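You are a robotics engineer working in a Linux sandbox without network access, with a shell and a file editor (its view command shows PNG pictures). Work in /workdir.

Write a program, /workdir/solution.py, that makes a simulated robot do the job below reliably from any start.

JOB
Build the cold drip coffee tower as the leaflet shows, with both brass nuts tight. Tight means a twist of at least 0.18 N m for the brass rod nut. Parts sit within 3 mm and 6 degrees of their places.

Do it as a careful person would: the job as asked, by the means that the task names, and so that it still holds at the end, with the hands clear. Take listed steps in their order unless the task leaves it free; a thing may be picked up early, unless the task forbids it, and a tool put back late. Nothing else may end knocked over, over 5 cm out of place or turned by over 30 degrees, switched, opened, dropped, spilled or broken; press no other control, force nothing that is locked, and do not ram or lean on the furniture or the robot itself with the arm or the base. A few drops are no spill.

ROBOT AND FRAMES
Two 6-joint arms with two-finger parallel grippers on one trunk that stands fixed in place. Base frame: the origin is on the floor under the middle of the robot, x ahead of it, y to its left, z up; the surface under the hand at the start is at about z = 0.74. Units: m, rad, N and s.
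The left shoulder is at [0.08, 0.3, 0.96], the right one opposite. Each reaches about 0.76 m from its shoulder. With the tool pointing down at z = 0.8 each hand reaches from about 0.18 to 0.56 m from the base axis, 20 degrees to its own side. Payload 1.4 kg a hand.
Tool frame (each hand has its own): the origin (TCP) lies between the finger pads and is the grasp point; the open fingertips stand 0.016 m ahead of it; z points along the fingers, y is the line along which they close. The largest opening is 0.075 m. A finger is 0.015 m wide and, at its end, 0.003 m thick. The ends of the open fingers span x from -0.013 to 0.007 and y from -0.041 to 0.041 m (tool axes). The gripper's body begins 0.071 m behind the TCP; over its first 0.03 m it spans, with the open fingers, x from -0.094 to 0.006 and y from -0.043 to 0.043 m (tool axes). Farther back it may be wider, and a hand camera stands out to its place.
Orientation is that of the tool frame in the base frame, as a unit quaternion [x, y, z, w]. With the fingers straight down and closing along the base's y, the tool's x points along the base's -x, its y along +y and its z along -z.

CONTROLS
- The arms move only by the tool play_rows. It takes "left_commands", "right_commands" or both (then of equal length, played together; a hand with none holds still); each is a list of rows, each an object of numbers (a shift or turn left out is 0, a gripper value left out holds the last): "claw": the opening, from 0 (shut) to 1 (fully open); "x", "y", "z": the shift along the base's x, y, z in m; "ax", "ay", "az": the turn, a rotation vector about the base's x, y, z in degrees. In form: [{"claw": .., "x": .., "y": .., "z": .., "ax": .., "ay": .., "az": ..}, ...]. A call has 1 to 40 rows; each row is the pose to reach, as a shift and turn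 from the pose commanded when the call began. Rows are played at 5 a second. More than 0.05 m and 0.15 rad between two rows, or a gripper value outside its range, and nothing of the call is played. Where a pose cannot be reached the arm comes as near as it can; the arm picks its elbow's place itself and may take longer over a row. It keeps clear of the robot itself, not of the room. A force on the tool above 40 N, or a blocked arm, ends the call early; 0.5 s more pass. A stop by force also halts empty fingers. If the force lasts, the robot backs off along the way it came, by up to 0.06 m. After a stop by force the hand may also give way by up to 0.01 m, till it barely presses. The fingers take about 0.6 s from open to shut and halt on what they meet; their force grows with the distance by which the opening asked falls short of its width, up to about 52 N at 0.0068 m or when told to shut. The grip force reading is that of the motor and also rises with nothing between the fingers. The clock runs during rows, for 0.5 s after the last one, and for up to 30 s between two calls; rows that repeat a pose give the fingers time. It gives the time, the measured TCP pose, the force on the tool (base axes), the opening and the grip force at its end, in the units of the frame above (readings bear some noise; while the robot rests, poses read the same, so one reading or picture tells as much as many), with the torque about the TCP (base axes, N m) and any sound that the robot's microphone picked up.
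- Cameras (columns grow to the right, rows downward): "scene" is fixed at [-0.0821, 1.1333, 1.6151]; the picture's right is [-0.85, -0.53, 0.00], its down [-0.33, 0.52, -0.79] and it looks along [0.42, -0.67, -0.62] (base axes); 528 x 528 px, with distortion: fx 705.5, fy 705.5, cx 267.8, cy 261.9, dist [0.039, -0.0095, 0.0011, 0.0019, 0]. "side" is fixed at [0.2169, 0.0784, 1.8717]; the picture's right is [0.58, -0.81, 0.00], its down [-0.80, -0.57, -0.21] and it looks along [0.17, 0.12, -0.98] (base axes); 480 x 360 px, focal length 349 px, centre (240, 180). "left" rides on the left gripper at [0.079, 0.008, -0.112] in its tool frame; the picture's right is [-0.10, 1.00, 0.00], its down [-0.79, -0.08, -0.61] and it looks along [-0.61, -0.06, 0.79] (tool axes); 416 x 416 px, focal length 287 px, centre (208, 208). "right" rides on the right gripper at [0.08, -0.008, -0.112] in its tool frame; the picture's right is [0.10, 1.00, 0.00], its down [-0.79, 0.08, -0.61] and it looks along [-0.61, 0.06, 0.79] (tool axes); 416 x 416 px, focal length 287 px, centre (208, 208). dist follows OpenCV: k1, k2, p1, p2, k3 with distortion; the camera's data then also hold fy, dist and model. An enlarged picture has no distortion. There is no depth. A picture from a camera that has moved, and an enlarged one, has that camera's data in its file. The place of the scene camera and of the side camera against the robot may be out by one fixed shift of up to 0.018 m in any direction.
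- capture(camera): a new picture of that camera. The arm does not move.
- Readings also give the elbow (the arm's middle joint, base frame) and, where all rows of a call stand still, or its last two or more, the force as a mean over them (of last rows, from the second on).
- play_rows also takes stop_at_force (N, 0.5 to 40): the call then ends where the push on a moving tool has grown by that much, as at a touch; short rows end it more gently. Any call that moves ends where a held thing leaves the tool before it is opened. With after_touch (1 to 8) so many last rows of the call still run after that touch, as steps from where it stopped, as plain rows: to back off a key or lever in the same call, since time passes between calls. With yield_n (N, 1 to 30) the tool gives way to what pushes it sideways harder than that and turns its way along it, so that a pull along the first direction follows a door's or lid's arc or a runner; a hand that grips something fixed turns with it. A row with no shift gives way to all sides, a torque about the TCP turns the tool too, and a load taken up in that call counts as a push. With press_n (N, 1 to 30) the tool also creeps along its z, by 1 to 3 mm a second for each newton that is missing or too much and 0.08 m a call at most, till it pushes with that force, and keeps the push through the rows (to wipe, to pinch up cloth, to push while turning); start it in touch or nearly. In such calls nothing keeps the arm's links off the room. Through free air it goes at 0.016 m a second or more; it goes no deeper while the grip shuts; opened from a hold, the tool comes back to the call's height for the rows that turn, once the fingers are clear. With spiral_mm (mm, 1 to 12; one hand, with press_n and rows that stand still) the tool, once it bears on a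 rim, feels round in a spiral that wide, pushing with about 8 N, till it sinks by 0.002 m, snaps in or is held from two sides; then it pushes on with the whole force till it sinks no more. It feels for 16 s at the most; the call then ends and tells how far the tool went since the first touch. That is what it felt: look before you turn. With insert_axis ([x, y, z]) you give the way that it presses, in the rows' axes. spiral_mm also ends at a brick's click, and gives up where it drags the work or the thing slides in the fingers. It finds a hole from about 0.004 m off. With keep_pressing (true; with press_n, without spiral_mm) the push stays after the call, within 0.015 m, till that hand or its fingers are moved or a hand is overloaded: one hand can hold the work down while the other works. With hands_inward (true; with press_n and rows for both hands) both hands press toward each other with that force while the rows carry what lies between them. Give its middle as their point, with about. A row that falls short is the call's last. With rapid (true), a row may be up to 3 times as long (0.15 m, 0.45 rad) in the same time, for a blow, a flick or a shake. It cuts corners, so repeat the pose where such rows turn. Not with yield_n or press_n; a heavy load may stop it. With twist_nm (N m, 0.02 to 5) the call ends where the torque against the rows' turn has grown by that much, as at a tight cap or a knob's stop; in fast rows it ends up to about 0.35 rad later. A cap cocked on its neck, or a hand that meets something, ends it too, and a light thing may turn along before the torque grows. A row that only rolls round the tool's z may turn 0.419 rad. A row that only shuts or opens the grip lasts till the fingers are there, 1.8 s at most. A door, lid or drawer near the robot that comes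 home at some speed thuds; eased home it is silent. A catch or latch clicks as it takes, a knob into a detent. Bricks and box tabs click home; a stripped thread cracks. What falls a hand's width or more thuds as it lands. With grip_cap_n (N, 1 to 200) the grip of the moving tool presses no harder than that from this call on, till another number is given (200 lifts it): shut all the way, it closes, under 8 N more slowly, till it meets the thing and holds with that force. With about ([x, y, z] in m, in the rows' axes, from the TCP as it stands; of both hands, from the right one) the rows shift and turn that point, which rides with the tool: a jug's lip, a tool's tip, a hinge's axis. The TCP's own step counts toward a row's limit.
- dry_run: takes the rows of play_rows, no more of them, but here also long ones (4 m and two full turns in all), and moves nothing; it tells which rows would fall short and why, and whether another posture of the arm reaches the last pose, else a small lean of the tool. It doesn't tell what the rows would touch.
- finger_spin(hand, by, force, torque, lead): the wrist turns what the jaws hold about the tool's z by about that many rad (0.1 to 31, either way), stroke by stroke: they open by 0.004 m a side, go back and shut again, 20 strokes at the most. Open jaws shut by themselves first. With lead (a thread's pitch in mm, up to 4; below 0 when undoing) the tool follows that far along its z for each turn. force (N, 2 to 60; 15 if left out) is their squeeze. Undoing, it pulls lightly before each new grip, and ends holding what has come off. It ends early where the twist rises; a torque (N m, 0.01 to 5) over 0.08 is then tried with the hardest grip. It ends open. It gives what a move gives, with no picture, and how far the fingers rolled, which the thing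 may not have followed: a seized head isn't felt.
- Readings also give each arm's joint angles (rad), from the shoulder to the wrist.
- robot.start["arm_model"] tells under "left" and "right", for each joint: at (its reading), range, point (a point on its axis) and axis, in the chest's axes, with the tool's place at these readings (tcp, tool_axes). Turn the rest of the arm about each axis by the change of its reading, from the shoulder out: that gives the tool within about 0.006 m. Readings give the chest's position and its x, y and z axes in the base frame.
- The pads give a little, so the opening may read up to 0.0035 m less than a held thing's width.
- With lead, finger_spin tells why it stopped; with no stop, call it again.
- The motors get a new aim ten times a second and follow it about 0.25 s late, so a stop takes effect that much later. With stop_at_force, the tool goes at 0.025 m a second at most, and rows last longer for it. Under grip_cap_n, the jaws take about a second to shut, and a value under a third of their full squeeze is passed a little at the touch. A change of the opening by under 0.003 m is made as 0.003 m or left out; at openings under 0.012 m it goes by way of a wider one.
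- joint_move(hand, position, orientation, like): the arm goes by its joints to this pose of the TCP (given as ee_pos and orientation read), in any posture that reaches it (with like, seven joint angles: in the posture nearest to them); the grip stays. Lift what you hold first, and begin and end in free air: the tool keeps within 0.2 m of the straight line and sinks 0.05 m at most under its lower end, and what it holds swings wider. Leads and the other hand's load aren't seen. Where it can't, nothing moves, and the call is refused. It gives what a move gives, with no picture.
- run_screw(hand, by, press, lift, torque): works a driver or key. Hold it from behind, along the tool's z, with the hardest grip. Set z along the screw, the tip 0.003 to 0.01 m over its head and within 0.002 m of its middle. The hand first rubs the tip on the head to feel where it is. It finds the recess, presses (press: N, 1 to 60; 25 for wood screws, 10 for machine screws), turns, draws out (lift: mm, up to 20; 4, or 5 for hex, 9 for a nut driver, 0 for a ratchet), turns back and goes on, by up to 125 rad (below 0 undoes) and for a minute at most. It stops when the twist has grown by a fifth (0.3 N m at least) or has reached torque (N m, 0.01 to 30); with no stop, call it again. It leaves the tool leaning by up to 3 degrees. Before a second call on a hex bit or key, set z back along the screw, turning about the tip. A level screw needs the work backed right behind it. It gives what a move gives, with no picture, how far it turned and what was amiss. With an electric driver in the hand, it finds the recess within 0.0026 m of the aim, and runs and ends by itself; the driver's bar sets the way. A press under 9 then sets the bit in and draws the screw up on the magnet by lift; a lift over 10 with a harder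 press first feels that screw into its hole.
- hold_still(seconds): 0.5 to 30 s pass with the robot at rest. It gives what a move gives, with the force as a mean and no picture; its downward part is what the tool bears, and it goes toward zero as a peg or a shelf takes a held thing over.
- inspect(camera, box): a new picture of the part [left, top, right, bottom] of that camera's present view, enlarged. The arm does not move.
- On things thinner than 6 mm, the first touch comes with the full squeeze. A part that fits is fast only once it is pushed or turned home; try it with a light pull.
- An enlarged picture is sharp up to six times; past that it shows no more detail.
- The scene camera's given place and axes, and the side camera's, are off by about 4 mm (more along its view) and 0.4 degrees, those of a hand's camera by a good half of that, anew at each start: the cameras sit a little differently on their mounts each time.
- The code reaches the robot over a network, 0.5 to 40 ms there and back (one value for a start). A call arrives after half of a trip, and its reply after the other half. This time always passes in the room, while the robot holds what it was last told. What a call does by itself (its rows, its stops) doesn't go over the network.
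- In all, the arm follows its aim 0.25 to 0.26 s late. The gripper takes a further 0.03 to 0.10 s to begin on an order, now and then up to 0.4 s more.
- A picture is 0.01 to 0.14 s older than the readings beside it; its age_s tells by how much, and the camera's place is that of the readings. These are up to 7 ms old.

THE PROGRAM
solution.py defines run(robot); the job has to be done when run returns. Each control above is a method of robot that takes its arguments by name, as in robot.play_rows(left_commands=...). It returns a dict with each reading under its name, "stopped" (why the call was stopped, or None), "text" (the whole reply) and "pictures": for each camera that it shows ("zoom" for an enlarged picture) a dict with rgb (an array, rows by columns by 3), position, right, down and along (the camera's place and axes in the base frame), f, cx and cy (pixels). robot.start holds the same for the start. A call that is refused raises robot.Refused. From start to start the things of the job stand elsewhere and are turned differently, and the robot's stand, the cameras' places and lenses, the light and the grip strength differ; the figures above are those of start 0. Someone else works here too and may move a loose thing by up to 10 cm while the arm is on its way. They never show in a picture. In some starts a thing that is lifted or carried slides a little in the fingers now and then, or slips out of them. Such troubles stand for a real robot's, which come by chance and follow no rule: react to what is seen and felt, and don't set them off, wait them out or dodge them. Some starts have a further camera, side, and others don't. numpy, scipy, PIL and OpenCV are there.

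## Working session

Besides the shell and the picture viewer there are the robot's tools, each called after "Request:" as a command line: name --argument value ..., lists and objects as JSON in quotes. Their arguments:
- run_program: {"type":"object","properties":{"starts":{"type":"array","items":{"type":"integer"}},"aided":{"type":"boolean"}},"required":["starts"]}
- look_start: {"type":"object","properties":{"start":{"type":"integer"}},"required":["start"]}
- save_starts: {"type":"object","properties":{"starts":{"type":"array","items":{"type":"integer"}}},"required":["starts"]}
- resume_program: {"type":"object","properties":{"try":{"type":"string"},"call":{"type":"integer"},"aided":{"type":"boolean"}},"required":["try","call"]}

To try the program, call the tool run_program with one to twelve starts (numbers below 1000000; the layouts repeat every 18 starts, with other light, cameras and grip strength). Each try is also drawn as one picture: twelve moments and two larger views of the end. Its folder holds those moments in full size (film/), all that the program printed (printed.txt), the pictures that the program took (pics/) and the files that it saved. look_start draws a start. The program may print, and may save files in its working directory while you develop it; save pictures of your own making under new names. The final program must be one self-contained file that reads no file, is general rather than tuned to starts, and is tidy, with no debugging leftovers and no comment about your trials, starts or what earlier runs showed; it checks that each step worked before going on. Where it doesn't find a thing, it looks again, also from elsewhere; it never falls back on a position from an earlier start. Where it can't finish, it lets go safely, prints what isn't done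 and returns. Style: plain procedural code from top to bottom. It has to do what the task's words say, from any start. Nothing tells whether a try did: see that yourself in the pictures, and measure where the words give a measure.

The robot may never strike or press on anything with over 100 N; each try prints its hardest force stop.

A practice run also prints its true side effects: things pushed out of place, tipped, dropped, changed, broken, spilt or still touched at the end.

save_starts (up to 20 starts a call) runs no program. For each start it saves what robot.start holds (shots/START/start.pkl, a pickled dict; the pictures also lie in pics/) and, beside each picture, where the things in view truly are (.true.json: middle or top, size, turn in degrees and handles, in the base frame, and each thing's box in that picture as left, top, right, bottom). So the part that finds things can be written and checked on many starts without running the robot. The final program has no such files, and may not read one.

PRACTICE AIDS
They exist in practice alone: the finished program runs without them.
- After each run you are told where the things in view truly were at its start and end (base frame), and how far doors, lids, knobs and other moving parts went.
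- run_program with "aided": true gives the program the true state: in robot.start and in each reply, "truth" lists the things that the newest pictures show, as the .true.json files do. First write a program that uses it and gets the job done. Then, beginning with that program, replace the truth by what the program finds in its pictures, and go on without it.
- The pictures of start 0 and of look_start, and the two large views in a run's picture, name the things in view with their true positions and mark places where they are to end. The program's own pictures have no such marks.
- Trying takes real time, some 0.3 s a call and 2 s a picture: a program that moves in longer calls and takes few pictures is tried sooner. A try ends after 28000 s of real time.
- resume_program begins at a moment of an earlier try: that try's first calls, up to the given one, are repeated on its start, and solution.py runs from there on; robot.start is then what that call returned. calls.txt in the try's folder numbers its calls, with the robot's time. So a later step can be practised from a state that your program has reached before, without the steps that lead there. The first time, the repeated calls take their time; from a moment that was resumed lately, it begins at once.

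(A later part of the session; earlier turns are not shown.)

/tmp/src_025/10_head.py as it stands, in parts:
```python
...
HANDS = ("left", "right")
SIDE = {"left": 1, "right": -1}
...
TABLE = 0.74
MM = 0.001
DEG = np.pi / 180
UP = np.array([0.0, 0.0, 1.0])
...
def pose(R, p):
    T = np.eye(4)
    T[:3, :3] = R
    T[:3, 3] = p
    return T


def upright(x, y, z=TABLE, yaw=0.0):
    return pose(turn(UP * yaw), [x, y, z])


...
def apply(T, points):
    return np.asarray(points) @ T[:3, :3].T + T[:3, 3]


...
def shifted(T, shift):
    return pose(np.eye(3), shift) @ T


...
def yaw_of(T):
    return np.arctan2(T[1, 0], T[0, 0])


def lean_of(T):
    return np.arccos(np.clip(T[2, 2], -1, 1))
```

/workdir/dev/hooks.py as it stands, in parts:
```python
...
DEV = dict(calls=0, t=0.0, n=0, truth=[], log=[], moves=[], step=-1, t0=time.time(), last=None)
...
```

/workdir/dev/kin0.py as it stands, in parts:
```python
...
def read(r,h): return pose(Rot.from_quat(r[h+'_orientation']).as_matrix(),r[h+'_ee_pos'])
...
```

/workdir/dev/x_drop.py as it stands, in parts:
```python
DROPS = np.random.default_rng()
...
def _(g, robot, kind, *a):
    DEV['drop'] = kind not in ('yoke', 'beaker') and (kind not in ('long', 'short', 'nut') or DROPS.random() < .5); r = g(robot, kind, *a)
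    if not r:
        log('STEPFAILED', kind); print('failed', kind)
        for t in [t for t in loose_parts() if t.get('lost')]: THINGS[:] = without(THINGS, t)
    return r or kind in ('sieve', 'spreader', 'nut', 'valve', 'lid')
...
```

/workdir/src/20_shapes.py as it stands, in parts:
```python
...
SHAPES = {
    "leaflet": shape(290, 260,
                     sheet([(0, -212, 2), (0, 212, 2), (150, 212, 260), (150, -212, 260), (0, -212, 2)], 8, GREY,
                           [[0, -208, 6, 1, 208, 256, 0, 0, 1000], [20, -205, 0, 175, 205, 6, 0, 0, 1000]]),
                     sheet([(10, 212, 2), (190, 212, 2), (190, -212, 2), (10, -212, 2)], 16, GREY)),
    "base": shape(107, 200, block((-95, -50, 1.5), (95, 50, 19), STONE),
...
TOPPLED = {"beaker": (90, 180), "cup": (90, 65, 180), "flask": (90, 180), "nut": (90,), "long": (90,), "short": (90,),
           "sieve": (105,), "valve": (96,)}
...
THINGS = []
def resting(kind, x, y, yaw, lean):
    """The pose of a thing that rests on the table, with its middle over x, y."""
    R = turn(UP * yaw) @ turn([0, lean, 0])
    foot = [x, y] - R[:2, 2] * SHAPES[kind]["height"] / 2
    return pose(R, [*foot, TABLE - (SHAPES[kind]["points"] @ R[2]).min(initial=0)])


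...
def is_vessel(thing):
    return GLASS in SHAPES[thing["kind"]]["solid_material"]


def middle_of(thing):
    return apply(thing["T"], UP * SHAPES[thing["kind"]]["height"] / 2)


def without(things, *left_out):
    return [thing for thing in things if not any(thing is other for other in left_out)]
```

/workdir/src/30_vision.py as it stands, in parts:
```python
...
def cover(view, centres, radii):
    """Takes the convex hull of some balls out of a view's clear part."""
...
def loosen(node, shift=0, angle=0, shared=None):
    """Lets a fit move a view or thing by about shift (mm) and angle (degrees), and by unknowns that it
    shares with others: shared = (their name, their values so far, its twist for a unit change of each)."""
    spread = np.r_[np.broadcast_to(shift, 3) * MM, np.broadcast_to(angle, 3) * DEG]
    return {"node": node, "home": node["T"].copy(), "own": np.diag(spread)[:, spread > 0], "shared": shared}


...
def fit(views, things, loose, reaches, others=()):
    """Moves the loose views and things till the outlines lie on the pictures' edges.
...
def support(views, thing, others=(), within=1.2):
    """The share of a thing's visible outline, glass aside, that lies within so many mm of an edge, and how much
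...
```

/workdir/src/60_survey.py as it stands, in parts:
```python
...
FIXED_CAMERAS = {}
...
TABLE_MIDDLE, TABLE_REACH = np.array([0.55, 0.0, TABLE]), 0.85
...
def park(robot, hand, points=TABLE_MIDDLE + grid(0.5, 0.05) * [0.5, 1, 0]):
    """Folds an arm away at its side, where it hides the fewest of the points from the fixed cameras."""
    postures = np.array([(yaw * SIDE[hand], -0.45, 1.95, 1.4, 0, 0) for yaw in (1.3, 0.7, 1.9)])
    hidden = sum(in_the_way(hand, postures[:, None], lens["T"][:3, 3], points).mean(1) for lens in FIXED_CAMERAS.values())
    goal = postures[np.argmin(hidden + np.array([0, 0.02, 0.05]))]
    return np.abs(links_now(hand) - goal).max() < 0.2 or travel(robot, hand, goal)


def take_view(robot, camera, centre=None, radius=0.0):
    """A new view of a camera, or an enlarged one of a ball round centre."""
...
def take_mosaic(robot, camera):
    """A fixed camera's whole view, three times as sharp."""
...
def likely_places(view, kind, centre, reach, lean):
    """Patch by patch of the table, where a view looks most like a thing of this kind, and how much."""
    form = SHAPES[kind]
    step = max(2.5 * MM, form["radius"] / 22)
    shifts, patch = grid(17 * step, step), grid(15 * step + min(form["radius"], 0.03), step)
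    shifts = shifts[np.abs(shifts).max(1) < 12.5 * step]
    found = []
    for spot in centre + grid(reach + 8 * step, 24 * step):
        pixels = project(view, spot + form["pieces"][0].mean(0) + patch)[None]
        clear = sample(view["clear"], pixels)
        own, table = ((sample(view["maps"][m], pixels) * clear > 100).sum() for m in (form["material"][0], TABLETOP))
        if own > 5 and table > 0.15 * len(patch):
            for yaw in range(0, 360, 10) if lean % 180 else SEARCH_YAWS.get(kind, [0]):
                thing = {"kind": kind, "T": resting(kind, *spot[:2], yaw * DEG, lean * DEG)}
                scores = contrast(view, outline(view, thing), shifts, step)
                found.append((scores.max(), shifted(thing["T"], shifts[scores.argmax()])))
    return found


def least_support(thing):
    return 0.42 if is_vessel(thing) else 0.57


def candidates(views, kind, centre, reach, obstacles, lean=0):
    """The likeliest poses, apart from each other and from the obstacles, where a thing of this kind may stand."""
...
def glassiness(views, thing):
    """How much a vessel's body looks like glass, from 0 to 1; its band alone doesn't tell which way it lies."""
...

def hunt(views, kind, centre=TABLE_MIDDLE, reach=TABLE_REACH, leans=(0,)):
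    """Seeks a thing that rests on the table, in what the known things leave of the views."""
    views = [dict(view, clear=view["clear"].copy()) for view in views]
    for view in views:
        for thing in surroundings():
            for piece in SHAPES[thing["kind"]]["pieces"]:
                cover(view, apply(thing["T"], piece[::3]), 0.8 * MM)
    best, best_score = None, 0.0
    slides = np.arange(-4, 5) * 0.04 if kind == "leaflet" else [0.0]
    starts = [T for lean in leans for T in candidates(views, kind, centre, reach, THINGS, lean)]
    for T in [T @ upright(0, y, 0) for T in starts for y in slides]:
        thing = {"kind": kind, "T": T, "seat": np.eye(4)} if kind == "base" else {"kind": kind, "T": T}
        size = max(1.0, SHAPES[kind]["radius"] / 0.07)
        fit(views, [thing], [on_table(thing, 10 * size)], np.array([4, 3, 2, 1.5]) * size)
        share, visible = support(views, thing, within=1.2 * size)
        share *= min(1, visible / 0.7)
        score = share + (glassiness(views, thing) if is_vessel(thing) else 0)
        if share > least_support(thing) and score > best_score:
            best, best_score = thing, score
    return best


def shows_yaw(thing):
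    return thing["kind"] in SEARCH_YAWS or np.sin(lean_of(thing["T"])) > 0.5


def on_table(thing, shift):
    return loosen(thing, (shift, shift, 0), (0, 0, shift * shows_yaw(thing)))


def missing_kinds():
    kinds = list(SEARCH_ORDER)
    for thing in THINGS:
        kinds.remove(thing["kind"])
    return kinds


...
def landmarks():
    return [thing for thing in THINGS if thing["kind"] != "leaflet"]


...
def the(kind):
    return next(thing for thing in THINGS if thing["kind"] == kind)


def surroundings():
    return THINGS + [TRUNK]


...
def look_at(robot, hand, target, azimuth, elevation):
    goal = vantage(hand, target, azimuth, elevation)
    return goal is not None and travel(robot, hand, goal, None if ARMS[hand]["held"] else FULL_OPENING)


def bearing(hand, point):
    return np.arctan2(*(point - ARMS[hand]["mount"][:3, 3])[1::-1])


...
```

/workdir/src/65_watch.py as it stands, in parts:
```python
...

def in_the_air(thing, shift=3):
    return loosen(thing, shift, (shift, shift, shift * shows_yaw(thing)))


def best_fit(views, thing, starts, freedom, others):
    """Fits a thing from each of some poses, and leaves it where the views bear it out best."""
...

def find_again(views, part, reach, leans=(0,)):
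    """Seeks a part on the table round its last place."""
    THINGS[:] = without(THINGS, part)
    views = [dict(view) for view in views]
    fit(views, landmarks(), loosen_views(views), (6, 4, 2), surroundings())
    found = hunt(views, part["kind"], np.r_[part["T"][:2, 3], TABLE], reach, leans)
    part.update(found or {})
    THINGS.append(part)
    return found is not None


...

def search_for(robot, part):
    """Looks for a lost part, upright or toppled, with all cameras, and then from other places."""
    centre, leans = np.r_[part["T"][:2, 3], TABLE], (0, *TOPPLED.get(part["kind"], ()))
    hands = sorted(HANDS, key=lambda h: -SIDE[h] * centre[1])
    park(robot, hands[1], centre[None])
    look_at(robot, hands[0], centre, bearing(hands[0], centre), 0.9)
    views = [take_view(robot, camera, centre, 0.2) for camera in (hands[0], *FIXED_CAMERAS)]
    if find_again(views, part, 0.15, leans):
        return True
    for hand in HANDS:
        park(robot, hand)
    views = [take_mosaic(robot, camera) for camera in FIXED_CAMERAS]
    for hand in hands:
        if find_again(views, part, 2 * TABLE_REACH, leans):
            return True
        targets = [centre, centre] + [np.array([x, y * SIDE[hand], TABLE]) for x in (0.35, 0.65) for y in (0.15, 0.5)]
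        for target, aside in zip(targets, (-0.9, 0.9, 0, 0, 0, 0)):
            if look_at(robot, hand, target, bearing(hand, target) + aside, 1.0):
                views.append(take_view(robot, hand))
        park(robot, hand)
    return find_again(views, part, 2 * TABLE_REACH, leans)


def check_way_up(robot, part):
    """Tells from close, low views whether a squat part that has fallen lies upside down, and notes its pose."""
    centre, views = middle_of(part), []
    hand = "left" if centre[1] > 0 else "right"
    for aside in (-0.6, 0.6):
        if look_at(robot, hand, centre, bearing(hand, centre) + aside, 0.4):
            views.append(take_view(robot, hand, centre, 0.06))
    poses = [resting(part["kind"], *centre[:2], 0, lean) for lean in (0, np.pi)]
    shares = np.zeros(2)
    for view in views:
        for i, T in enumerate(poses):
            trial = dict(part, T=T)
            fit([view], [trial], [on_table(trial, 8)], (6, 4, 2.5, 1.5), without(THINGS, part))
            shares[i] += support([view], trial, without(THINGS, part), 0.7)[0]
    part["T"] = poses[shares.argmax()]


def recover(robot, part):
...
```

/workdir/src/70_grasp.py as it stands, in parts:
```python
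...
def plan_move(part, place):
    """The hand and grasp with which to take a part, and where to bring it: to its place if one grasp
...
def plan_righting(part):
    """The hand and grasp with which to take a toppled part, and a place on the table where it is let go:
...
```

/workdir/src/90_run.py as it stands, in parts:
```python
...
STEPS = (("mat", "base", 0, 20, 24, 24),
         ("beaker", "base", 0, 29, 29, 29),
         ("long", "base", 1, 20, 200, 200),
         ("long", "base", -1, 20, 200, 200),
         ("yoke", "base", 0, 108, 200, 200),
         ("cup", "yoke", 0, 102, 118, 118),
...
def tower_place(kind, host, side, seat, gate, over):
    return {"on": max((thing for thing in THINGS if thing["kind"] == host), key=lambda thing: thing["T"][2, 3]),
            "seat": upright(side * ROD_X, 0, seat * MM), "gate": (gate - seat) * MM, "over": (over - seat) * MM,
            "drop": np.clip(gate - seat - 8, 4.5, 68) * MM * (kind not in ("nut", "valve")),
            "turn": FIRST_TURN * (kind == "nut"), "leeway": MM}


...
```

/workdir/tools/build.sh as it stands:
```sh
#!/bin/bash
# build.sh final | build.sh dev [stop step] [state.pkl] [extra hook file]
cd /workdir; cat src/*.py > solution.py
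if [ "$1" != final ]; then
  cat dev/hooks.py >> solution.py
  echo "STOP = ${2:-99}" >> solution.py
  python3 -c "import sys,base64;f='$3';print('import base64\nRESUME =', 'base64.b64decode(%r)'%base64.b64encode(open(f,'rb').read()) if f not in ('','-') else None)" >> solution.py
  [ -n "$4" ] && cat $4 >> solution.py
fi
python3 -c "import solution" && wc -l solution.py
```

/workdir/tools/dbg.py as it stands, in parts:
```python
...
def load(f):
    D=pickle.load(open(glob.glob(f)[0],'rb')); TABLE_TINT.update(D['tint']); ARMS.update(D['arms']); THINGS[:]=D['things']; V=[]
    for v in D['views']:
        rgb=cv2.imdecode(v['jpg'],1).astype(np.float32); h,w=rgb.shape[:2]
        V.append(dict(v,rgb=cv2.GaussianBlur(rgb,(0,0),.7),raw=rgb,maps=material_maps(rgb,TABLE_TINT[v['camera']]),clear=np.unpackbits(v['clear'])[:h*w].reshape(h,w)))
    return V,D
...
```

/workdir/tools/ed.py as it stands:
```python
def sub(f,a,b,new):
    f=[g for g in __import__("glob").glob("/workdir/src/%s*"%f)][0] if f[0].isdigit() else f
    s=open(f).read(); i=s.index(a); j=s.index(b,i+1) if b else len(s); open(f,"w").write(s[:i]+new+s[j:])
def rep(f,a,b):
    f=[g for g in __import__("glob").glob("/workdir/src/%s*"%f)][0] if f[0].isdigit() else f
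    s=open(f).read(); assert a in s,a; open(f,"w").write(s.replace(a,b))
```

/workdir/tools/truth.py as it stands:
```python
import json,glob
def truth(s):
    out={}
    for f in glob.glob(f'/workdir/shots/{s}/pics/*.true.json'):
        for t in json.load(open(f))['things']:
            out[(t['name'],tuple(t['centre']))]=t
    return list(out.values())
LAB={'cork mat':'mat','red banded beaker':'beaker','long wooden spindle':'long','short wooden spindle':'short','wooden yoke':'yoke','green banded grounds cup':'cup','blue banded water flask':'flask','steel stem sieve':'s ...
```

View /tmp/m.png

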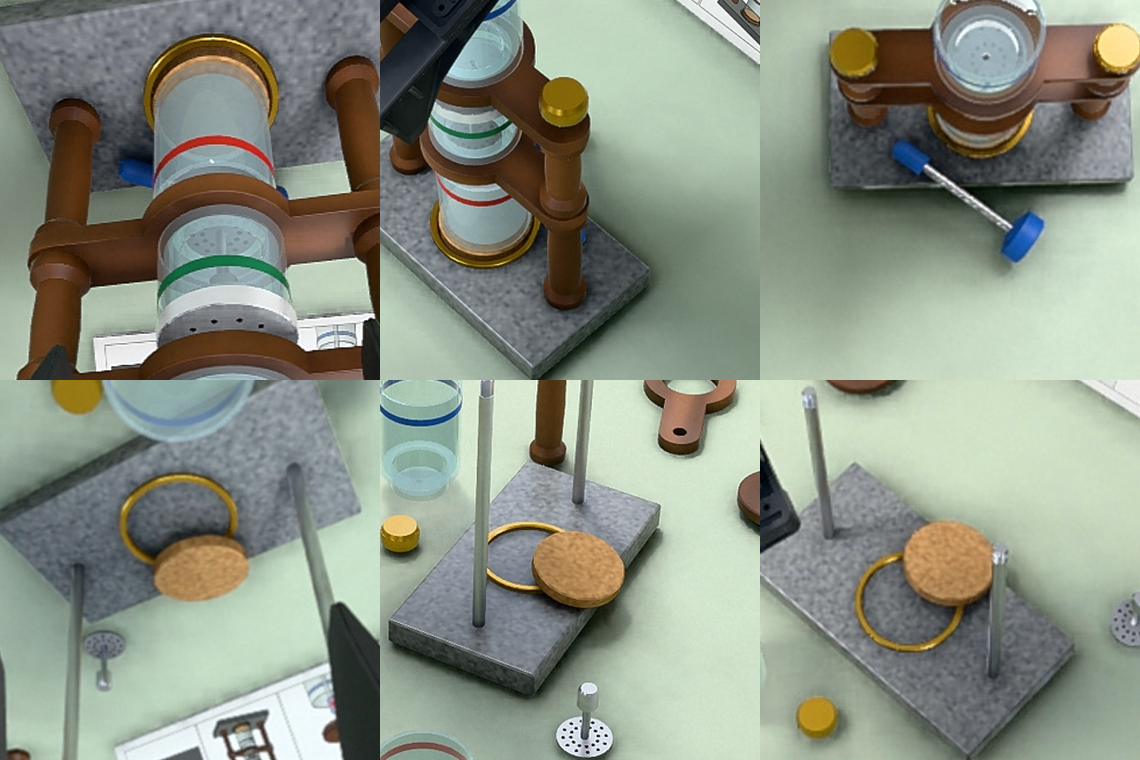

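```bash
cd /workdir && cat > /tmp/e.py <<'E'
exec(open('/workdir/tools/ed.py').read())
rep('60','''                thing = {"kind": kind, "T": resting(kind, *spot[:2], yaw * DEG, lean * DEG)}
''','''                thing = {"kind": kind, "T": shifted(resting(kind, 0, 0, yaw * DEG, lean * DEG), spot - UP * TABLE)}
''')
sub('60','def hunt(views, kind','def shows_yaw','''def hunt(views, kind, centre=TABLE_MIDDLE, reach=TABLE_REACH, leans=(0,)):
    """Seeks a thing that rests on the table, in what the known things leave of the views.
    Round a centre over the table, it may lie at a slant on the things that don't look like it."""
    views = [dict(view, clear=view["clear"].copy()) for view in views]
    under = [t for t in landmarks() if centre[2] > TABLE and SHAPES[t["kind"]]["material"][0] != SHAPES[kind]["material"][0]]
    for view in views:
        for thing in without(surroundings(), *under):
            for piece in SHAPES[thing["kind"]]["pieces"]:
                cover(view, apply(thing["T"], piece[::3]), 0.8 * MM)
    best, best_score = None, 0.0
    slides = np.arange(-4, 5) * 0.04 if kind == "leaflet" else [0.0]
    starts = [T for lean in leans for T in candidates(views, kind, centre, reach, without(THINGS, *under), lean)]
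    for T in [T @ upright(0, y, 0) for T in starts for y in slides]:
        thing = {"kind": kind, "T": T, "seat": np.eye(4)} if kind == "base" else {"kind": kind, "T": T}
        size = max(1.0, SHAPES[kind]["radius"] / 0.07)
        if under:
            fit(views, [thing], [in_the_air(thing, 10)], (10, 7, 4, 3, 2, 1.5), under)
        else:
            fit(views, [thing], [on_table(thing, 10 * size)], np.array([4, 3, 2, 1.5]) * size)
        share, visible = support(views, thing, under, 1.2 * size)
        share *= min(1, visible / (1.5 if under else 0.7))
        score = share + (glassiness(views, thing) if is_vessel(thing) else 0)
        if share > least_support(thing) and score > best_score:
            best, best_score = thing, score
    return best


''')
rep('65','''def in_the_air(thing, shift=3):
    return loosen(thing, shift, (shift, shift, shift * shows_yaw(thing)))


''','')
rep('60','''def missing_kinds''','''def in_the_air(thing, shift=3):
    return loosen(thing, shift, (shift, shift, shift * shows_yaw(thing)))


def missing_kinds''')
rep('65','''def find_again(views, part, reach, leans=(0,)):
    """Seeks a part on the table round its last place."""''','''def find_again(views, part, reach, leans=(0,), level=TABLE):
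    """Seeks a part round its last place."""''')
rep('65','np.r_[part["T"][:2, 3], TABLE], reach, leans)','np.r_[part["T"][:2, 3], level], reach, leans)')
sub('65','def search_for',None,'''def search_for(robot, part):
    """Looks for a lost part, upright or toppled: with all cameras, then from other places, and last on top of other things."""
    centre, leans = np.r_[part["T"][:2, 3], TABLE], (0, *TOPPLED.get(part["kind"], ()))
    hands = sorted(HANDS, key=lambda h: -SIDE[h] * centre[1])
    park(robot, hands[1], centre[None])
    look_at(robot, hands[0], centre, bearing(hands[0], centre), 0.9)
    close = [take_view(robot, camera, centre, 0.2) for camera in (hands[0], *FIXED_CAMERAS)]
    if find_again(close, part, 0.15, leans):
        return True
    for hand in HANDS:
        park(robot, hand)
    views = [take_mosaic(robot, camera) for camera in FIXED_CAMERAS]
    for hand in hands:
        if find_again(views, part, 2 * TABLE_REACH, leans):
            return True
        targets = [centre, centre] + [np.array([x, y * SIDE[hand], TABLE]) for x in (0.35, 0.65) for y in (0.15, 0.5)]
        for target, aside in zip(targets, (-0.9, 0.9, 0, 0, 0, 0)):
            if look_at(robot, hand, target, bearing(hand, target) + aside, 1.0):
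                views.append(take_view(robot, hand))
        park(robot, hand)
    return find_again(views, part, 2 * TABLE_REACH, leans) or find_again(close + views, part, 0.3, leans, TABLE + 0.018)


def check_way_up(robot, part):
    """Tells from close, low views which way up a squat part lies after a fall, and notes its pose."""
    centre, views = middle_of(part), []
    hand = "left" if centre[1] > 0 else "right"
    for aside in (-0.6, 0.6):
        if look_at(robot, hand, centre, bearing(hand, centre) + aside, 0.4):
            views.append(take_view(robot, hand, centre, 0.06))
    poses = [part["T"]] + [resting(part["kind"], *centre[:2], 0, lean) for lean in (0, np.pi)]
    shares = np.zeros(3)
    for view in views:
        for i, T in enumerate(poses):
            trial = dict(part, T=T)
            fit([view], [trial], [on_table(trial, 8)], (6, 4, 2.5, 1.5), without(THINGS, part))
            shares[i] += support([view], trial, without(THINGS, part), 0.7)[0]
    part["T"] = poses[shares.argmax()]


def recover(robot, part):
    """Finds a part anew if it is lost. Tells whether its pose is then known."""
    if part["T"][2, 3] < TABLE + 0.012 and lean_of(part["T"]) < 0.3:
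        part["T"] = upright(*middle_of(part)[:2], TABLE, yaw_of(part["T"]))
    if part.pop("lost", False) and not search_for(robot, part):
        return False
    if part.get("fallen") and part["kind"] in ("nut", "lid", "spreader"):
        check_way_up(robot, part)
        part["fallen"] = shows_yaw(part)
    return True


''')
E
python3 /tmp/e.py; cat > /tmp/a.py <<'E'
exec(open('/workdir/tools/dbg.py').read())
for a,b in (('72/v1254','72/v1300'),('75/v0109','75/v0155'),('78/v1351','78/v1400'),('78/v1545','78/v1597'),('85/v1314','85/v1360')):
    V0,_=load('runs/027_start%s_find.pkl'%a); V,D=load('runs/027_start%s_find.pkl'%b); part=D['thing']; t0=time.time()
    r=find_again(V0+V,part,.3,(0,*TOPPLED.get(part['kind'],())),TABLE+.018)
    print(a,part['kind'],r,middle_of(part)*1e3,lean_of(part['T'])/DEG,support(V0+V,part,surroundings()),time.time()-t0)
    if r and part['kind']=='mat': p=plan_move(part,tower_place(*STEPS[0])); print(p and p[0])
    elif r: p=plan_righting(part); print(p and p[0])
    print([(t['centre'],t['tilt']) for t in D['truth'] if part['kind'] in t['name']])
E
python3 /tmp/a.py
```

```text
72/v1254 valve True [515.75 156.2  768.76] 93.00445275999667 (np.float64(0.6196495028781374), np.float64(7.098722181662685)) 24.72085666656494
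None
[([0.512, 0.148, 0.762], 83)]
75/v0109 mat True [542.41 111.1  768.41] 11.366291145720496 (np.float64(0.8682775081670114), np.float64(11.435897435897436)) 13.13070034980774
left
[([0.539, 0.107, 0.768], 11)]
78/v1351 nut True [470.18  37.51 771.15] 90.860289252609 (np.float64(0.7073874574660222), np.float64(2.5145241550901924)) 22.332083702087402
None
[([-0.209, -0.561, 0.013], 90), ([0.455, 0.13, 0.938], 0)]
78/v1545 flask False [ 468.41 -357.46  783.  ] 0.0 (np.float64(0.0), np.float64(9.375883575883575)) 2.669818639755249
[([0.67, -0.393, 0.028], 90), ([0.462, 0.229, 0.747], 0)]
85/v1314 nut True [487.3   11.48 763.57] 5.811396609361306 (np.float64(0.5425948001251943), np.float64(3.3091386928183613)) 33.37245297431946
None
[([0.412, -1.544, 0.013], 90), ([0.444, -0.239, 0.748], 0)]
```

```bash
cd /workdir && cat > /tmp/e.py <<'E'
exec(open('/workdir/tools/ed.py').read())
sub('60','def hunt(views, kind','    best, best_score','''def blank_out(views, kind, under):
    """The views without the known things; of those under the sought one, only what looks like it is taken out."""
    views = [dict(view, clear=view["clear"].copy()) for view in views]
    pieces = [apply(thing["T"], piece) for thing in without(surroundings(), *under) for piece in SHAPES[thing["kind"]]["pieces"]]
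    for thing in under:
        form = SHAPES[thing["kind"]]
        pieces.append(apply(thing["T"], form["points"][form["material"] == SHAPES[kind]["material"][0]]))
    for view in views:
        for piece in pieces:
            cover(view, piece[::3], 0.8 * MM)
    return views


def hunt(views, kind, centre=TABLE_MIDDLE, reach=TABLE_REACH, leans=(0,)):
    """Seeks a thing that rests on the table or, round a centre over the table, at some slant on other things."""
    under = landmarks() if centre[2] > TABLE else []
    views = blank_out(views, kind, under)
''')
E
python3 /tmp/e.py; python3 /tmp/a.py; cat tools/surveytest.py | head -30; ls runs/027_start*/*wayup*
```

```text
72/v1254 valve True [515.75 156.2  768.76] 93.00445275999667 (np.float64(0.6196495028781374), np.float64(7.098722181662685)) 23.118560314178467
None
[([0.512, 0.148, 0.762], 83)]
75/v0109 mat True [542.41 111.1  768.41] 11.366291145720496 (np.float64(0.8682775081670114), np.float64(11.435897435897436)) 13.47087836265564
left
[([0.539, 0.107, 0.768], 11)]
78/v1351 nut True [471.43  52.24 764.93] 0.6162480771550832 (np.float64(0.5263784992199744), np.float64(1.9963173095248568)) 23.365103244781494
None
[([-0.209, -0.561, 0.013], 90), ([0.455, 0.13, 0.938], 0)]
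78/v1545 flask False [ 468.41 -357.46  783.  ] 0.0 (np.float64(0.0), np.float64(9.375883575883575)) 2.6482672691345215
[([0.67, -0.393, 0.028], 90), ([0.462, 0.229, 0.747], 0)]
85/v1314 nut False [508.69  76.04 945.5 ] 0.0 (np.float64(0.0020588554016223682), np.float64(8.185897435897436)) 34.3566792011261
[([0.412, -1.544, 0.013], 90), ([0.444, -0.239, 0.748], 0)]
exec(open('/workdir/tools/dbg.py').read())
LAY=pickle.load(open('/workdir/dev/layouts.pkl','rb'))
def check(s):
    tr=LAY[s%18]; A=[];B=[]
    for t in landmarks():
        A.append(t['T'][:2,3]); B.append(min([u['T'][:2,3] for u in tr if u['kind']==t['kind']],key=lambda c:np.linalg.norm(c-t['T'][:2,3])))
    A,B=np.array(A),np.array(B); ok=np.linalg.norm(A-B,axis=1)<.03; X=np.c_[B,np.ones(len(B))]; e=np.linalg.norm(A-X@np.linalg.lstsq(X[ok],A[ok],rcond=None)[0],axis=1)*1e3
    return 'miss %s bad %s yaw %s'%(missing_kinds(),[(t['kind'],round(float(x),1)) for t,x in zip(landmarks(),e) if x>1.3],[round(float(yaw_of(t['T'])/DEG),1) for t in tower()])
if __name__=='__main__':
  for r in sys.argv[1:]:
    V,D=load('runs/%s/v*_survey.pkl'%r); s=int(r.split('start')[1]); t0=time.time(); print(r,'was',check(s))
    for h in HANDS: calibrate(h,np.zeros(21))
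    for v in V: v['T']=camera_basis(v['camera'],v['gears'])[0] if 'gears' in v else twisted(v['T'],np.r_[unit(RANDOM.normal(size=3))*.018,RANDOM.normal(0,.005,3)])
    n=sum('gears' not in v for v in V)+16
    P=piece_together(V[:n]); print('  ',len(P),'of',n,check(s),'%.0fs'%(time.time()-t0),*['%s %.2f'%(t['kind'][:4],x) for t in THINGS for x in [support(P,t,surroundings())[0]] if x<least_support(t)+.15])
runs/027_start72/v0602_wayup.pkl
runs/027_start72/v0912_wayup.pkl
runs/027_start72/v1340_wayup.pkl
runs/027_start74/v0684_wayup.pkl
runs/027_start74/v1291_wayup.pkl
runs/027_start78/v0807_wayup.pkl
runs/027_start78/v1106_wayup.pkl
runs/027_start85/v0900_wayup.pkl
```

```bash
cd /workdir && python3 - <<'E'
exec(open('/workdir/tools/ed.py').read())
rep('dev/x_drop.py',"""DEV['drop'] = kind not in ('yoke', 'beaker') and (kind not in ('long', 'short', 'nut') or DROPS.random() < .5); r = g(robot, kind, *a)
""","""DEV['drop'] = kind in ('flask', 'cup', 'beaker', 'valve') or DROPS.random() < .35; r = g(robot, kind, *a)
    for _ in range(2 * (r and kind == 'valve')):
        the('valve').pop('seat', 0); r = g(robot, kind, *a); DEV['step'] -= 1
""")
E
tools/build.sh dev 99 - dev/x_drop.py
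```

```text
2559 solution.py
```

Request:
run_program --starts '[94,95,98,99,101,103,104,107]' --aided true

```text
start 94: the program ran to its end; ended at 2647 s after 1610 calls; force stops 0; side effects: none; picture: runs/029_start94/film.png
truly, at the start (base frame, m): cork mat middle [0.515, 0.509, 0.744], turned -33.0 degrees; red banded beaker middle [0.545, -0.423, 0.772], turned -155.0 degrees; long wooden spindle middle [0.559, 0.327, 0.784], turned -139.0 degrees; short wooden spindle middle [0.553, 0.134, 0.771], turned 12.0 degrees; wooden yoke middle [0.557, 0.228, 0.745], turned -9.0 degrees; long wooden spindle middle [0.41, -0.263, 0.784], turned 108.0 degrees; short wooden spindle middle [0.618, -0.226, 0.771], turned 131.0 degrees; wooden yoke middle [0.483, -0.171, 0.745], turned -94.0 degrees; green banded grounds cup middle [0.319, 0.286, 0.768], turned 165.0 degrees; blue banded water flask middle [0.746, 0.312, 0.783], turned 34.0 degrees; steel stem sieve middle [0.356, 0.162, 0.761], turned -134.0 degrees; white drip spreader middle [0.351, -0.358, 0.747], turned 71.0 degrees; blue drip valve middle [0.555, -0.184, 0.792], turned -88.0 degrees; wooden flask lid middle [0.398, 0.47, 0.747], turned -145.0 degrees; brass rod nut middle [0.348, 0.073, 0.748], turned 174.0 degrees; brass rod nut middle [0.347, -0.007, 0.748], turned -112.0 degrees
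truly, at the end (base frame, m): cork mat middle [0.453, 0.06, 0.764], turned -56.0 degrees; red banded beaker middle [0.455, 0.061, 0.801], turned -160.0 degrees; long wooden spindle middle [0.456, 0.13, 0.804], turned -172.0 degrees; short wooden spindle middle [0.456, 0.131, 0.889], turned 0.0 degrees; wooden yoke middle [0.453, 0.061, 0.925], turned -93.0 degrees; long wooden spindle middle [0.45, -0.009, 0.804], turned 120.0 degrees; short wooden spindle middle [0.45, -0.009, 0.889], turned 146.0 degrees; wooden yoke middle [0.453, 0.061, 0.853], turned -93.0 degrees; green banded grounds cup middle [0.453, 0.061, 0.87], turned 103.0 degrees; blue banded water flask middle [0.543, 0.266, 0.768], turned 70.0 degrees; steel stem sieve middle [0.453, 0.061, 0.867], turned -163.0 degrees; white drip spreader middle [0.454, 0.061, 0.899], turned 131.0 degrees; blue drip valve middle [0.583, -0.191, 0.792], turned -78.0 degrees; wooden flask lid middle [0.398, 0.47, 0.747], turned -145.0 degrees; brass rod nut middle [0.456, 0.131, 0.938], turned -167.0 degrees; brass rod nut middle [0.451, -0.009, 0.945], turned -108.0 degrees
failed flask
Not done: flask, valve, lid
step 13 1610  2647 end real 4104 cpu 732 mem 404

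start 95: the program ran to its end; ended at 2798 s after 1527 calls; force stops 0; side effects: none; picture: runs/029_start95/film.png
truly, at the start (base frame, m): cork mat middle [0.524, 0.28, 0.744], turned -141.0 degrees; red banded beaker middle [0.275, 0.206, 0.772], turned 77.0 degrees; long wooden spindle middle [0.493, 0.598, 0.784], turned 0.0 degrees; short wooden spindle middle [0.367, 0.37, 0.771], turned -127.0 degrees; wooden yoke middle [0.389, 0.495, 0.745], turned -100.0 degrees; long wooden spindle middle [0.524, 0.054, 0.784], turned -37.0 degrees; short wooden spindle middle [0.601, -0.166, 0.771], turned 19.0 degrees; wooden yoke middle [0.354, -0.016, 0.745], turned 134.0 degrees; green banded grounds cup middle [0.491, 0.481, 0.768], turned -126.0 degrees; blue banded water flask middle [0.446, 0.678, 0.783], turned 20.0 degrees; steel stem sieve middle [0.22, 0.123, 0.761], turned -119.0 degrees; white drip spreader middle [0.494, -0.096, 0.747], turned 10.0 degrees; blue drip valve middle [0.589, -0.066, 0.792], turned -9.0 degrees; wooden flask lid middle [0.299, 0.65, 0.747], turned -133.0 degrees; brass rod nut middle [0.216, 0.521, 0.748], turned 107.0 degrees; brass rod nut middle [0.507, 0.139, 0.748], turned -95.0 degrees
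truly, at the end (base frame, m): cork mat middle [0.405, 0.21, 0.764], turned -121.0 degrees; red banded beaker middle [0.405, 0.209, 0.801], turned 25.0 degrees; long wooden spindle middle [0.404, 0.28, 0.804], turned -58.0 degrees; short wooden spindle middle [0.404, 0.28, 0.889], turned -120.0 degrees; wooden yoke middle [0.404, 0.21, 0.925], turned -90.0 degrees; long wooden spindle middle [0.405, 0.139, 0.804], turned -13.0 degrees; short wooden spindle middle [0.405, 0.14, 0.889], turned 58.0 degrees; wooden yoke middle [0.404, 0.21, 0.853], turned 90.0 degrees; green banded grounds cup middle [0.403, 0.211, 0.87], turned 135.0 degrees; blue banded water flask middle [0.404, 0.21, 0.957], turned 33.0 degrees; steel stem sieve middle [0.403, 0.211, 0.867], turned -27.0 degrees; white drip spreader middle [0.402, 0.211, 0.899], turned 36.0 degrees; blue drip valve middle [0.403, 0.209, 0.97], turned -145.0 degrees; wooden flask lid middle [0.404, 0.21, 1.001], turned 151.0 degrees; brass rod nut middle [0.405, 0.28, 0.938], turned -97.0 degrees; brass rod nut middle [0.405, 0.14, 0.945], turned 173.0 degrees
step 15 1527  2798 end real 4067 cpu 661 mem 395

start 98: the program ran to its end; ended at 3071 s after 1787 calls; force stops 0; side effects: none; picture: runs/029_start98/film.png
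truly, at the start (base frame, m): cork mat middle [0.588, 0.457, 0.744], turned -147.0 degrees; red banded beaker middle [0.461, -0.422, 0.772], turned 109.0 degrees; long wooden spindle middle [0.353, 0.452, 0.784], turned 69.0 degrees; short wooden spindle middle [0.584, 0.344, 0.771], turned -7.0 degrees; wooden yoke middle [0.451, 0.311, 0.745], turned -92.0 degrees; long wooden spindle middle [0.593, -0.133, 0.784], turned -130.0 degrees; short wooden spindle middle [0.286, -0.23, 0.771], turned 58.0 degrees; wooden yoke middle [0.469, -0.179, 0.745], turned -84.0 degrees; green banded grounds cup middle [0.58, 0.554, 0.768], turned -152.0 degrees; blue banded water flask middle [0.56, 0.237, 0.783], turned 28.0 degrees; steel stem sieve middle [0.589, -0.067, 0.761], turned 83.0 degrees; white drip spreader middle [0.287, -0.343, 0.747], turned 68.0 degrees; blue drip valve middle [0.667, -0.38, 0.792], turned 163.0 degrees; wooden flask lid middle [0.283, 0.299, 0.747], turned -130.0 degrees; brass rod nut middle [0.297, 0.079, 0.748], turned 166.0 degrees; brass rod nut middle [0.296, 0.187, 0.748], turned 111.0 degrees
truly, at the end (base frame, m): cork mat middle [0.455, 0.06, 0.764], turned 157.0 degrees; red banded beaker middle [0.454, 0.061, 0.801], turned 143.0 degrees; long wooden spindle middle [0.455, 0.131, 0.804], turned -14.0 degrees; short wooden spindle middle [0.455, 0.13, 0.889], turned -47.0 degrees; wooden yoke middle [0.455, 0.06, 0.925], turned -90.0 degrees; long wooden spindle middle [0.455, -0.009, 0.804], turned -76.0 degrees; short wooden spindle middle [0.455, -0.01, 0.889], turned -32.0 degrees; wooden yoke middle [0.454, 0.06, 0.853], turned -90.0 degrees; green banded grounds cup middle [0.453, 0.06, 0.87], turned 90.0 degrees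; blue banded water flask middle [0.454, 0.06, 0.957], turned 84.0 degrees; steel stem sieve middle [0.452, 0.06, 0.867], turned 96.0 degrees; white drip spreader middle [0.452, 0.06, 0.899], turned 123.0 degrees; blue drip valve middle [0.454, 0.059, 0.97], turned -86.0 degrees; wooden flask lid middle [0.454, 0.059, 1.001], turned -160.0 degrees; brass rod nut middle [0.455, -0.01, 0.945], turned 117.0 degrees; brass rod nut middle [0.455, 0.13, 0.938], turned -156.0 degrees
step 15 1787  3071 end real 4451 cpu 730 mem 396

start 99: the program ran to its end; ended at 2663 s after 1580 calls; force stops 0; side effects: none; picture: runs/029_start99/film.png
truly, at the start (base frame, m): cork mat middle [0.268, 0.229, 0.744], turned 127.0 degrees; red banded beaker middle [0.558, -0.328, 0.772], turned 78.0 degrees; long wooden spindle middle [0.417, 0.332, 0.784], turned -72.0 degrees; short wooden spindle middle [0.531, 0.403, 0.771], turned 48.0 degrees; wooden yoke middle [0.411, 0.199, 0.745], turned -75.0 degrees; long wooden spindle middle [0.522, -0.175, 0.784], turned 39.0 degrees; short wooden spindle middle [0.344, -0.481, 0.771], turned 82.0 degrees; wooden yoke middle [0.399, -0.317, 0.745], turned 109.0 degrees; green banded grounds cup middle [0.271, 0.077, 0.768], turned -116.0 degrees; blue banded water flask middle [0.578, 0.334, 0.783], turned -2.0 degrees; steel stem sieve middle [0.525, -0.492, 0.761], turned 129.0 degrees; white drip spreader middle [0.271, -0.233, 0.747], turned -39.0 degrees; blue drip valve middle [0.578, -0.011, 0.792], turned 156.0 degrees; wooden flask lid middle [0.779, 0.215, 0.747], turned 58.0 degrees; brass rod nut middle [0.37, -0.191, 0.748], turned 167.0 degrees; brass rod nut middle [0.583, -0.203, 0.748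], turned -158.0 degrees
truly, at the end (base frame, m): cork mat middle [0.455, -0.039, 0.764], turned 54.0 degrees; red banded beaker middle [0.454, -0.039, 0.801], turned 6.0 degrees; long wooden spindle middle [0.454, 0.03, 0.804], turned 167.0 degrees; short wooden spindle middle [0.455, 0.03, 0.889], turned -9.0 degrees; wooden yoke middle [0.454, -0.04, 0.853], turned -90.0 degrees; long wooden spindle middle [0.454, -0.11, 0.804], turned 47.0 degrees; short wooden spindle middle [0.454, -0.11, 0.889], turned 127.0 degrees; wooden yoke middle [0.454, -0.039, 0.925], turned 90.0 degrees; green banded grounds cup middle [0.455, -0.039, 0.87], turned 90.0 degrees; blue banded water flask middle [0.453, -0.04, 0.957], turned 21.0 degrees; steel stem sieve middle [0.454, -0.04, 0.867], turned 165.0 degrees; white drip spreader middle [0.454, -0.039, 0.899], turned -16.0 degrees; blue drip valve middle [0.452, -0.041, 0.97], turned -65.0 degrees; wooden flask lid middle [0.453, -0.04, 1.001], turned 21.0 degrees; brass rod nut middle [0.455, 0.03, 0.938], turned -161.0 degrees; brass rod nut middle [0.454, -0.11, 0.945], turned -163.0 degrees
step 15 1580  2663 end real 4033 cpu 587 mem 400

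start 101: the program ran to its end; ended at 647 s after 271 calls; force stops 0; side effects: none; picture: runs/029_start101/film.png
truly, at the start (base frame, m): cork mat middle [0.323, -0.055, 0.744], turned -15.0 degrees; red banded beaker middle [0.268, -0.459, 0.772], turned 13.0 degrees; long wooden spindle middle [0.579, 0.208, 0.784], turned 99.0 degrees; short wooden spindle middle [0.586, 0.01, 0.771], turned -17.0 degrees; wooden yoke middle [0.469, 0.251, 0.745], turned 82.0 degrees; long wooden spindle middle [0.363, -0.311, 0.784], turned 19.0 degrees; short wooden spindle middle [0.675, -0.41, 0.771], turned 13.0 degrees; wooden yoke middle [0.622, -0.288, 0.745], turned -54.0 degrees; green banded grounds cup middle [0.275, -0.205, 0.768], turned -45.0 degrees; blue banded water flask middle [0.481, 0.075, 0.783], turned -113.0 degrees; steel stem sieve middle [0.438, -0.29, 0.761], turned -28.0 degrees; white drip spreader middle [0.405, -0.492, 0.747], turned 155.0 degrees; blue drip valve middle [0.519, -0.492, 0.792], turned 43.0 degrees; wooden flask lid middle [0.367, 0.39, 0.747], turned -123.0 degrees; brass rod nut middle [0.279, 0.132, 0.748], turned 47.0 degrees; brass rod nut middle [0.395, 0.111, 0.748], turned -68.0 degrees
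truly, at the end (base frame, m): cork mat middle [0.455, -0.089, 0.764], turned -58.0 degrees; red banded beaker middle [0.526, -0.441, 0.768], turned 71.0 degrees; long wooden spindle middle [0.579, 0.208, 0.784], turned 99.0 degrees; short wooden spindle middle [0.586, 0.01, 0.771], turned -17.0 degrees; wooden yoke middle [0.469, 0.251, 0.745], turned 82.0 degrees; long wooden spindle middle [0.363, -0.311, 0.784], turned 19.0 degrees; short wooden spindle middle [0.675, -0.41, 0.771], turned 13.0 degrees; wooden yoke middle [0.622, -0.288, 0.745], turned -54.0 degrees; green banded grounds cup middle [0.275, -0.205, 0.768], turned -45.0 degrees; blue banded water flask middle [0.481, 0.075, 0.783], turned -113.0 degrees; steel stem sieve middle [0.438, -0.29, 0.761], turned -28.0 degrees; white drip spreader middle [0.405, -0.492, 0.747], turned 155.0 degrees; blue drip valve middle [0.519, -0.492, 0.792], turned 43.0 degrees; wooden flask lid middle [0.367, 0.39, 0.747], turned -123.0 degrees; brass rod nut middle [0.279, 0.132, 0.748], turned 47.0 degrees; brass rod nut middle [0.395, 0.111, 0.748], turned -68.0 degrees
failed beaker
Not done: beaker, long, long, yoke, cup, sieve, spreader, short, short, yoke, nut, nut, flask, valve, lid
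step 1  271   647 end real 1149 cpu 347 mem 399

start 103: the program ran to its end; ended at 2846 s after 1674 calls; force stops 0; side effects: ct nut1 was dropped, not set down; ct flask was dropped, not set down; ct cup was dropped, not set down; ct beaker was dropped, not set down; picture: runs/029_start103/film.png
truly, at the start (base frame, m): cork mat middle [0.337, 0.055, 0.744], turned 102.0 degrees; red banded beaker middle [0.396, -0.216, 0.772], turned 11.0 degrees; long wooden spindle middle [0.607, 0.333, 0.784], turned -41.0 degrees; short wooden spindle middle [0.585, 0.27, 0.771], turned 85.0 degrees; wooden yoke middle [0.376, 0.338, 0.745], turned 111.0 degrees; long wooden spindle middle [0.733, -0.379, 0.784], turned -98.0 degrees; short wooden spindle middle [0.632, -0.189, 0.771], turned -105.0 degrees; wooden yoke middle [0.493, -0.35, 0.745], turned -91.0 degrees; green banded grounds cup middle [0.418, 0.155, 0.768], turned -20.0 degrees; blue banded water flask middle [0.516, 0.349, 0.783], turned 132.0 degrees; steel stem sieve middle [0.612, -0.042, 0.761], turned 11.0 degrees; white drip spreader middle [0.387, -0.482, 0.747], turned 136.0 degrees; blue drip valve middle [0.347, -0.371, 0.792], turned 46.0 degrees; wooden flask lid middle [0.612, 0.495, 0.747], turned -73.0 degrees; brass rod nut middle [0.315, 0.175, 0.748], turned -150.0 degrees; brass rod nut middle [0.413, -0.078, 0.748], turned -99.0 degrees
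truly, at the end (base frame, m): cork mat middle [0.505, 0.01, 0.764], turned 47.0 degrees; red banded beaker middle [0.505, 0.011, 0.801], turned -12.0 degrees; long wooden spindle middle [0.505, 0.08, 0.804], turned -72.0 degrees; short wooden spindle middle [0.505, 0.081, 0.889], turned 19.0 degrees; wooden yoke middle [0.505, 0.01, 0.925], turned 90.0 degrees; long wooden spindle middle [0.505, -0.06, 0.804], turned -61.0 degrees; short wooden spindle middle [0.505, -0.059, 0.889], turned -83.0 degrees; wooden yoke middle [0.505, 0.01, 0.853], turned -90.0 degrees; green banded grounds cup middle [0.504, 0.01, 0.87], turned -5.0 degrees; blue banded water flask middle [0.504, 0.011, 0.957], turned 65.0 degrees; steel stem sieve middle [0.504, 0.01, 0.867], turned -4.0 degrees; white drip spreader middle [0.504, 0.01, 0.899], turned 171.0 degrees; blue drip valve middle [0.504, 0.012, 0.97], turned 179.0 degrees; wooden flask lid middle [0.504, 0.011, 1.001], turned -127.0 degrees; brass rod nut middle [0.506, 0.081, 0.938], turned -157.0 degrees; brass rod nut middle [0.505, -0.059, 0.945], turned -125.0 degrees
step 15 1674  2846 end real 4238 cpu 644 mem 404

start 104: the program ran to its end; ended at 2904 s after 1672 calls; force stops 0; side effects: ct nut2 was dropped, not set down; ct flask was dropped, not set down; ct nut1 was dropped, not set down; ct cup was dropped, not set down; ct beaker was dropped, not set down; picture: runs/029_start104/film.png
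truly, at the start (base frame, m): cork mat middle [0.362, 0.116, 0.744], turned 126.0 degrees; red banded beaker middle [0.589, -0.051, 0.772], turned -153.0 degrees; long wooden spindle middle [0.369, 0.337, 0.784], turned -155.0 degrees; short wooden spindle middle [0.464, 0.357, 0.771], turned 17.0 degrees; wooden yoke middle [0.5, 0.203, 0.745], turned -83.0 degrees; long wooden spindle middle [0.346, -0.295, 0.784], turned 2.0 degrees; short wooden spindle middle [0.433, -0.324, 0.771], turned -67.0 degrees; wooden yoke middle [0.487, -0.472, 0.745], turned -103.0 degrees; green banded grounds cup middle [0.344, 0.24, 0.768], turned -160.0 degrees; blue banded water flask middle [0.614, 0.25, 0.783], turned -153.0 degrees; steel stem sieve middle [0.461, -0.222, 0.761], turned -111.0 degrees; white drip spreader middle [0.292, -0.217, 0.747], turned -77.0 degrees; blue drip valve middle [0.514, -0.292, 0.792], turned 5.0 degrees; wooden flask lid middle [0.58, 0.043, 0.747], turned -32.0 degrees; brass rod nut middle [0.386, -0.239, 0.748], turned -132.0 degrees; brass rod nut middle [0.543, -0.234, 0.748], turned -35.0 degrees
truly, at the end (base frame, m): cork mat middle [0.453, -0.039, 0.764], turned 68.0 degrees; red banded beaker middle [0.454, -0.04, 0.801], turned 155.0 degrees; long wooden spindle middle [0.455, 0.029, 0.804], turned -163.0 degrees; short wooden spindle middle [0.455, 0.03, 0.889], turned -8.0 degrees; wooden yoke middle [0.454, -0.04, 0.853], turned -91.0 degrees; long wooden spindle middle [0.452, -0.11, 0.804], turned 18.0 degrees; short wooden spindle middle [0.452, -0.11, 0.889], turned 136.0 degrees; wooden yoke middle [0.454, -0.041, 0.925], turned -91.0 degrees; green banded grounds cup middle [0.453, -0.041, 0.87], turned 111.0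 degrees; blue banded water flask middle [0.453, -0.041, 0.957], turned 84.0 degrees; steel stem sieve middle [0.452, -0.042, 0.867], turned -69.0 degrees; white drip spreader middle [0.452, -0.041, 0.899], turned -53.0 degrees; blue drip valve middle [0.453, -0.041, 0.97], turned 1.0 degrees; wooden flask lid middle [0.453, -0.042, 1.001], turned -52.0 degrees; brass rod nut middle [0.453, -0.11, 0.945], turned -131.0 degrees; brass rod nut middle [0.456, 0.03, 0.938], turned -179.0 degrees
step 15 1672  2904 end real 4248 cpu 649 mem 351

start 107: the program ran to its end; ended at 597 s after 254 calls; force stops 0; side effects: ct beaker on the floor; picture: runs/029_start107/film.png
truly, at the start (base frame, m): cork mat middle [0.262, -0.058, 0.744], turned 57.0 degrees; red banded beaker middle [0.312, -0.517, 0.772], turned -81.0 degrees; long wooden spindle middle [0.524, 0.028, 0.784], turned -34.0 degrees; short wooden spindle middle [0.767, 0.141, 0.771], turned -174.0 degrees; wooden yoke middle [0.424, 0.068, 0.745], turned -94.0 degrees; long wooden spindle middle [0.635, -0.262, 0.784], turned 98.0 degrees; short wooden spindle middle [0.488, -0.435, 0.771], turned 35.0 degrees; wooden yoke middle [0.579, -0.594, 0.745], turned 57.0 degrees; green banded grounds cup middle [0.395, 0.287, 0.768], turned -109.0 degrees; blue banded water flask middle [0.621, 0.067, 0.783], turned 75.0 degrees; steel stem sieve middle [0.357, -0.25, 0.761], turned -59.0 degrees; white drip spreader middle [0.397, -0.463, 0.747], turned -2.0 degrees; blue drip valve middle [0.585, -0.079, 0.792], turned -19.0 degrees; wooden flask lid middle [0.499, 0.286, 0.747], turned -93.0 degrees; brass rod nut middle [0.373, -0.385, 0.748], turned -132.0 degrees; brass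 rod nut middle [0.548, -0.218, 0.748], turned 55.0 degrees
truly, at the end (base frame, m): cork mat middle [0.455, -0.14, 0.764], turned -10.0 degrees; red banded beaker middle [0.179, -0.658, 0.032], turned 50.0 degrees; long wooden spindle middle [0.524, 0.028, 0.784], turned -34.0 degrees; short wooden spindle middle [0.767, 0.141, 0.771], turned -174.0 degrees; wooden yoke middle [0.424, 0.068, 0.745], turned -94.0 degrees; long wooden spindle middle [0.635, -0.262, 0.784], turned 98.0 degrees; short wooden spindle middle [0.488, -0.435, 0.771], turned 35.0 degrees; wooden yoke middle [0.579, -0.594, 0.745], turned 57.0 degrees; green banded grounds cup middle [0.395, 0.287, 0.768], turned -109.0 degrees; blue banded water flask middle [0.621, 0.067, 0.783], turned 75.0 degrees; steel stem sieve middle [0.357, -0.25, 0.761], turned -59.0 degrees; white drip spreader middle [0.397, -0.463, 0.747], turned -2.0 degrees; blue drip valve middle [0.585, -0.079, 0.792], turned -19.0 degrees; wooden flask lid middle [0.499, 0.286, 0.747], turned -93.0 degrees; brass rod nut middle [0.373, -0.385, 0.748], turned -132.0 degrees; brass rod nut middle [0.548, -0.218, 0.748], turned 55.0 degrees
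failed beaker
Not done: beaker, long, long, yoke, cup, sieve, spreader, short, short, yoke, nut, nut, flask, valve, lid
step 1  254   597 end real 1143 cpu 351 mem 404
```

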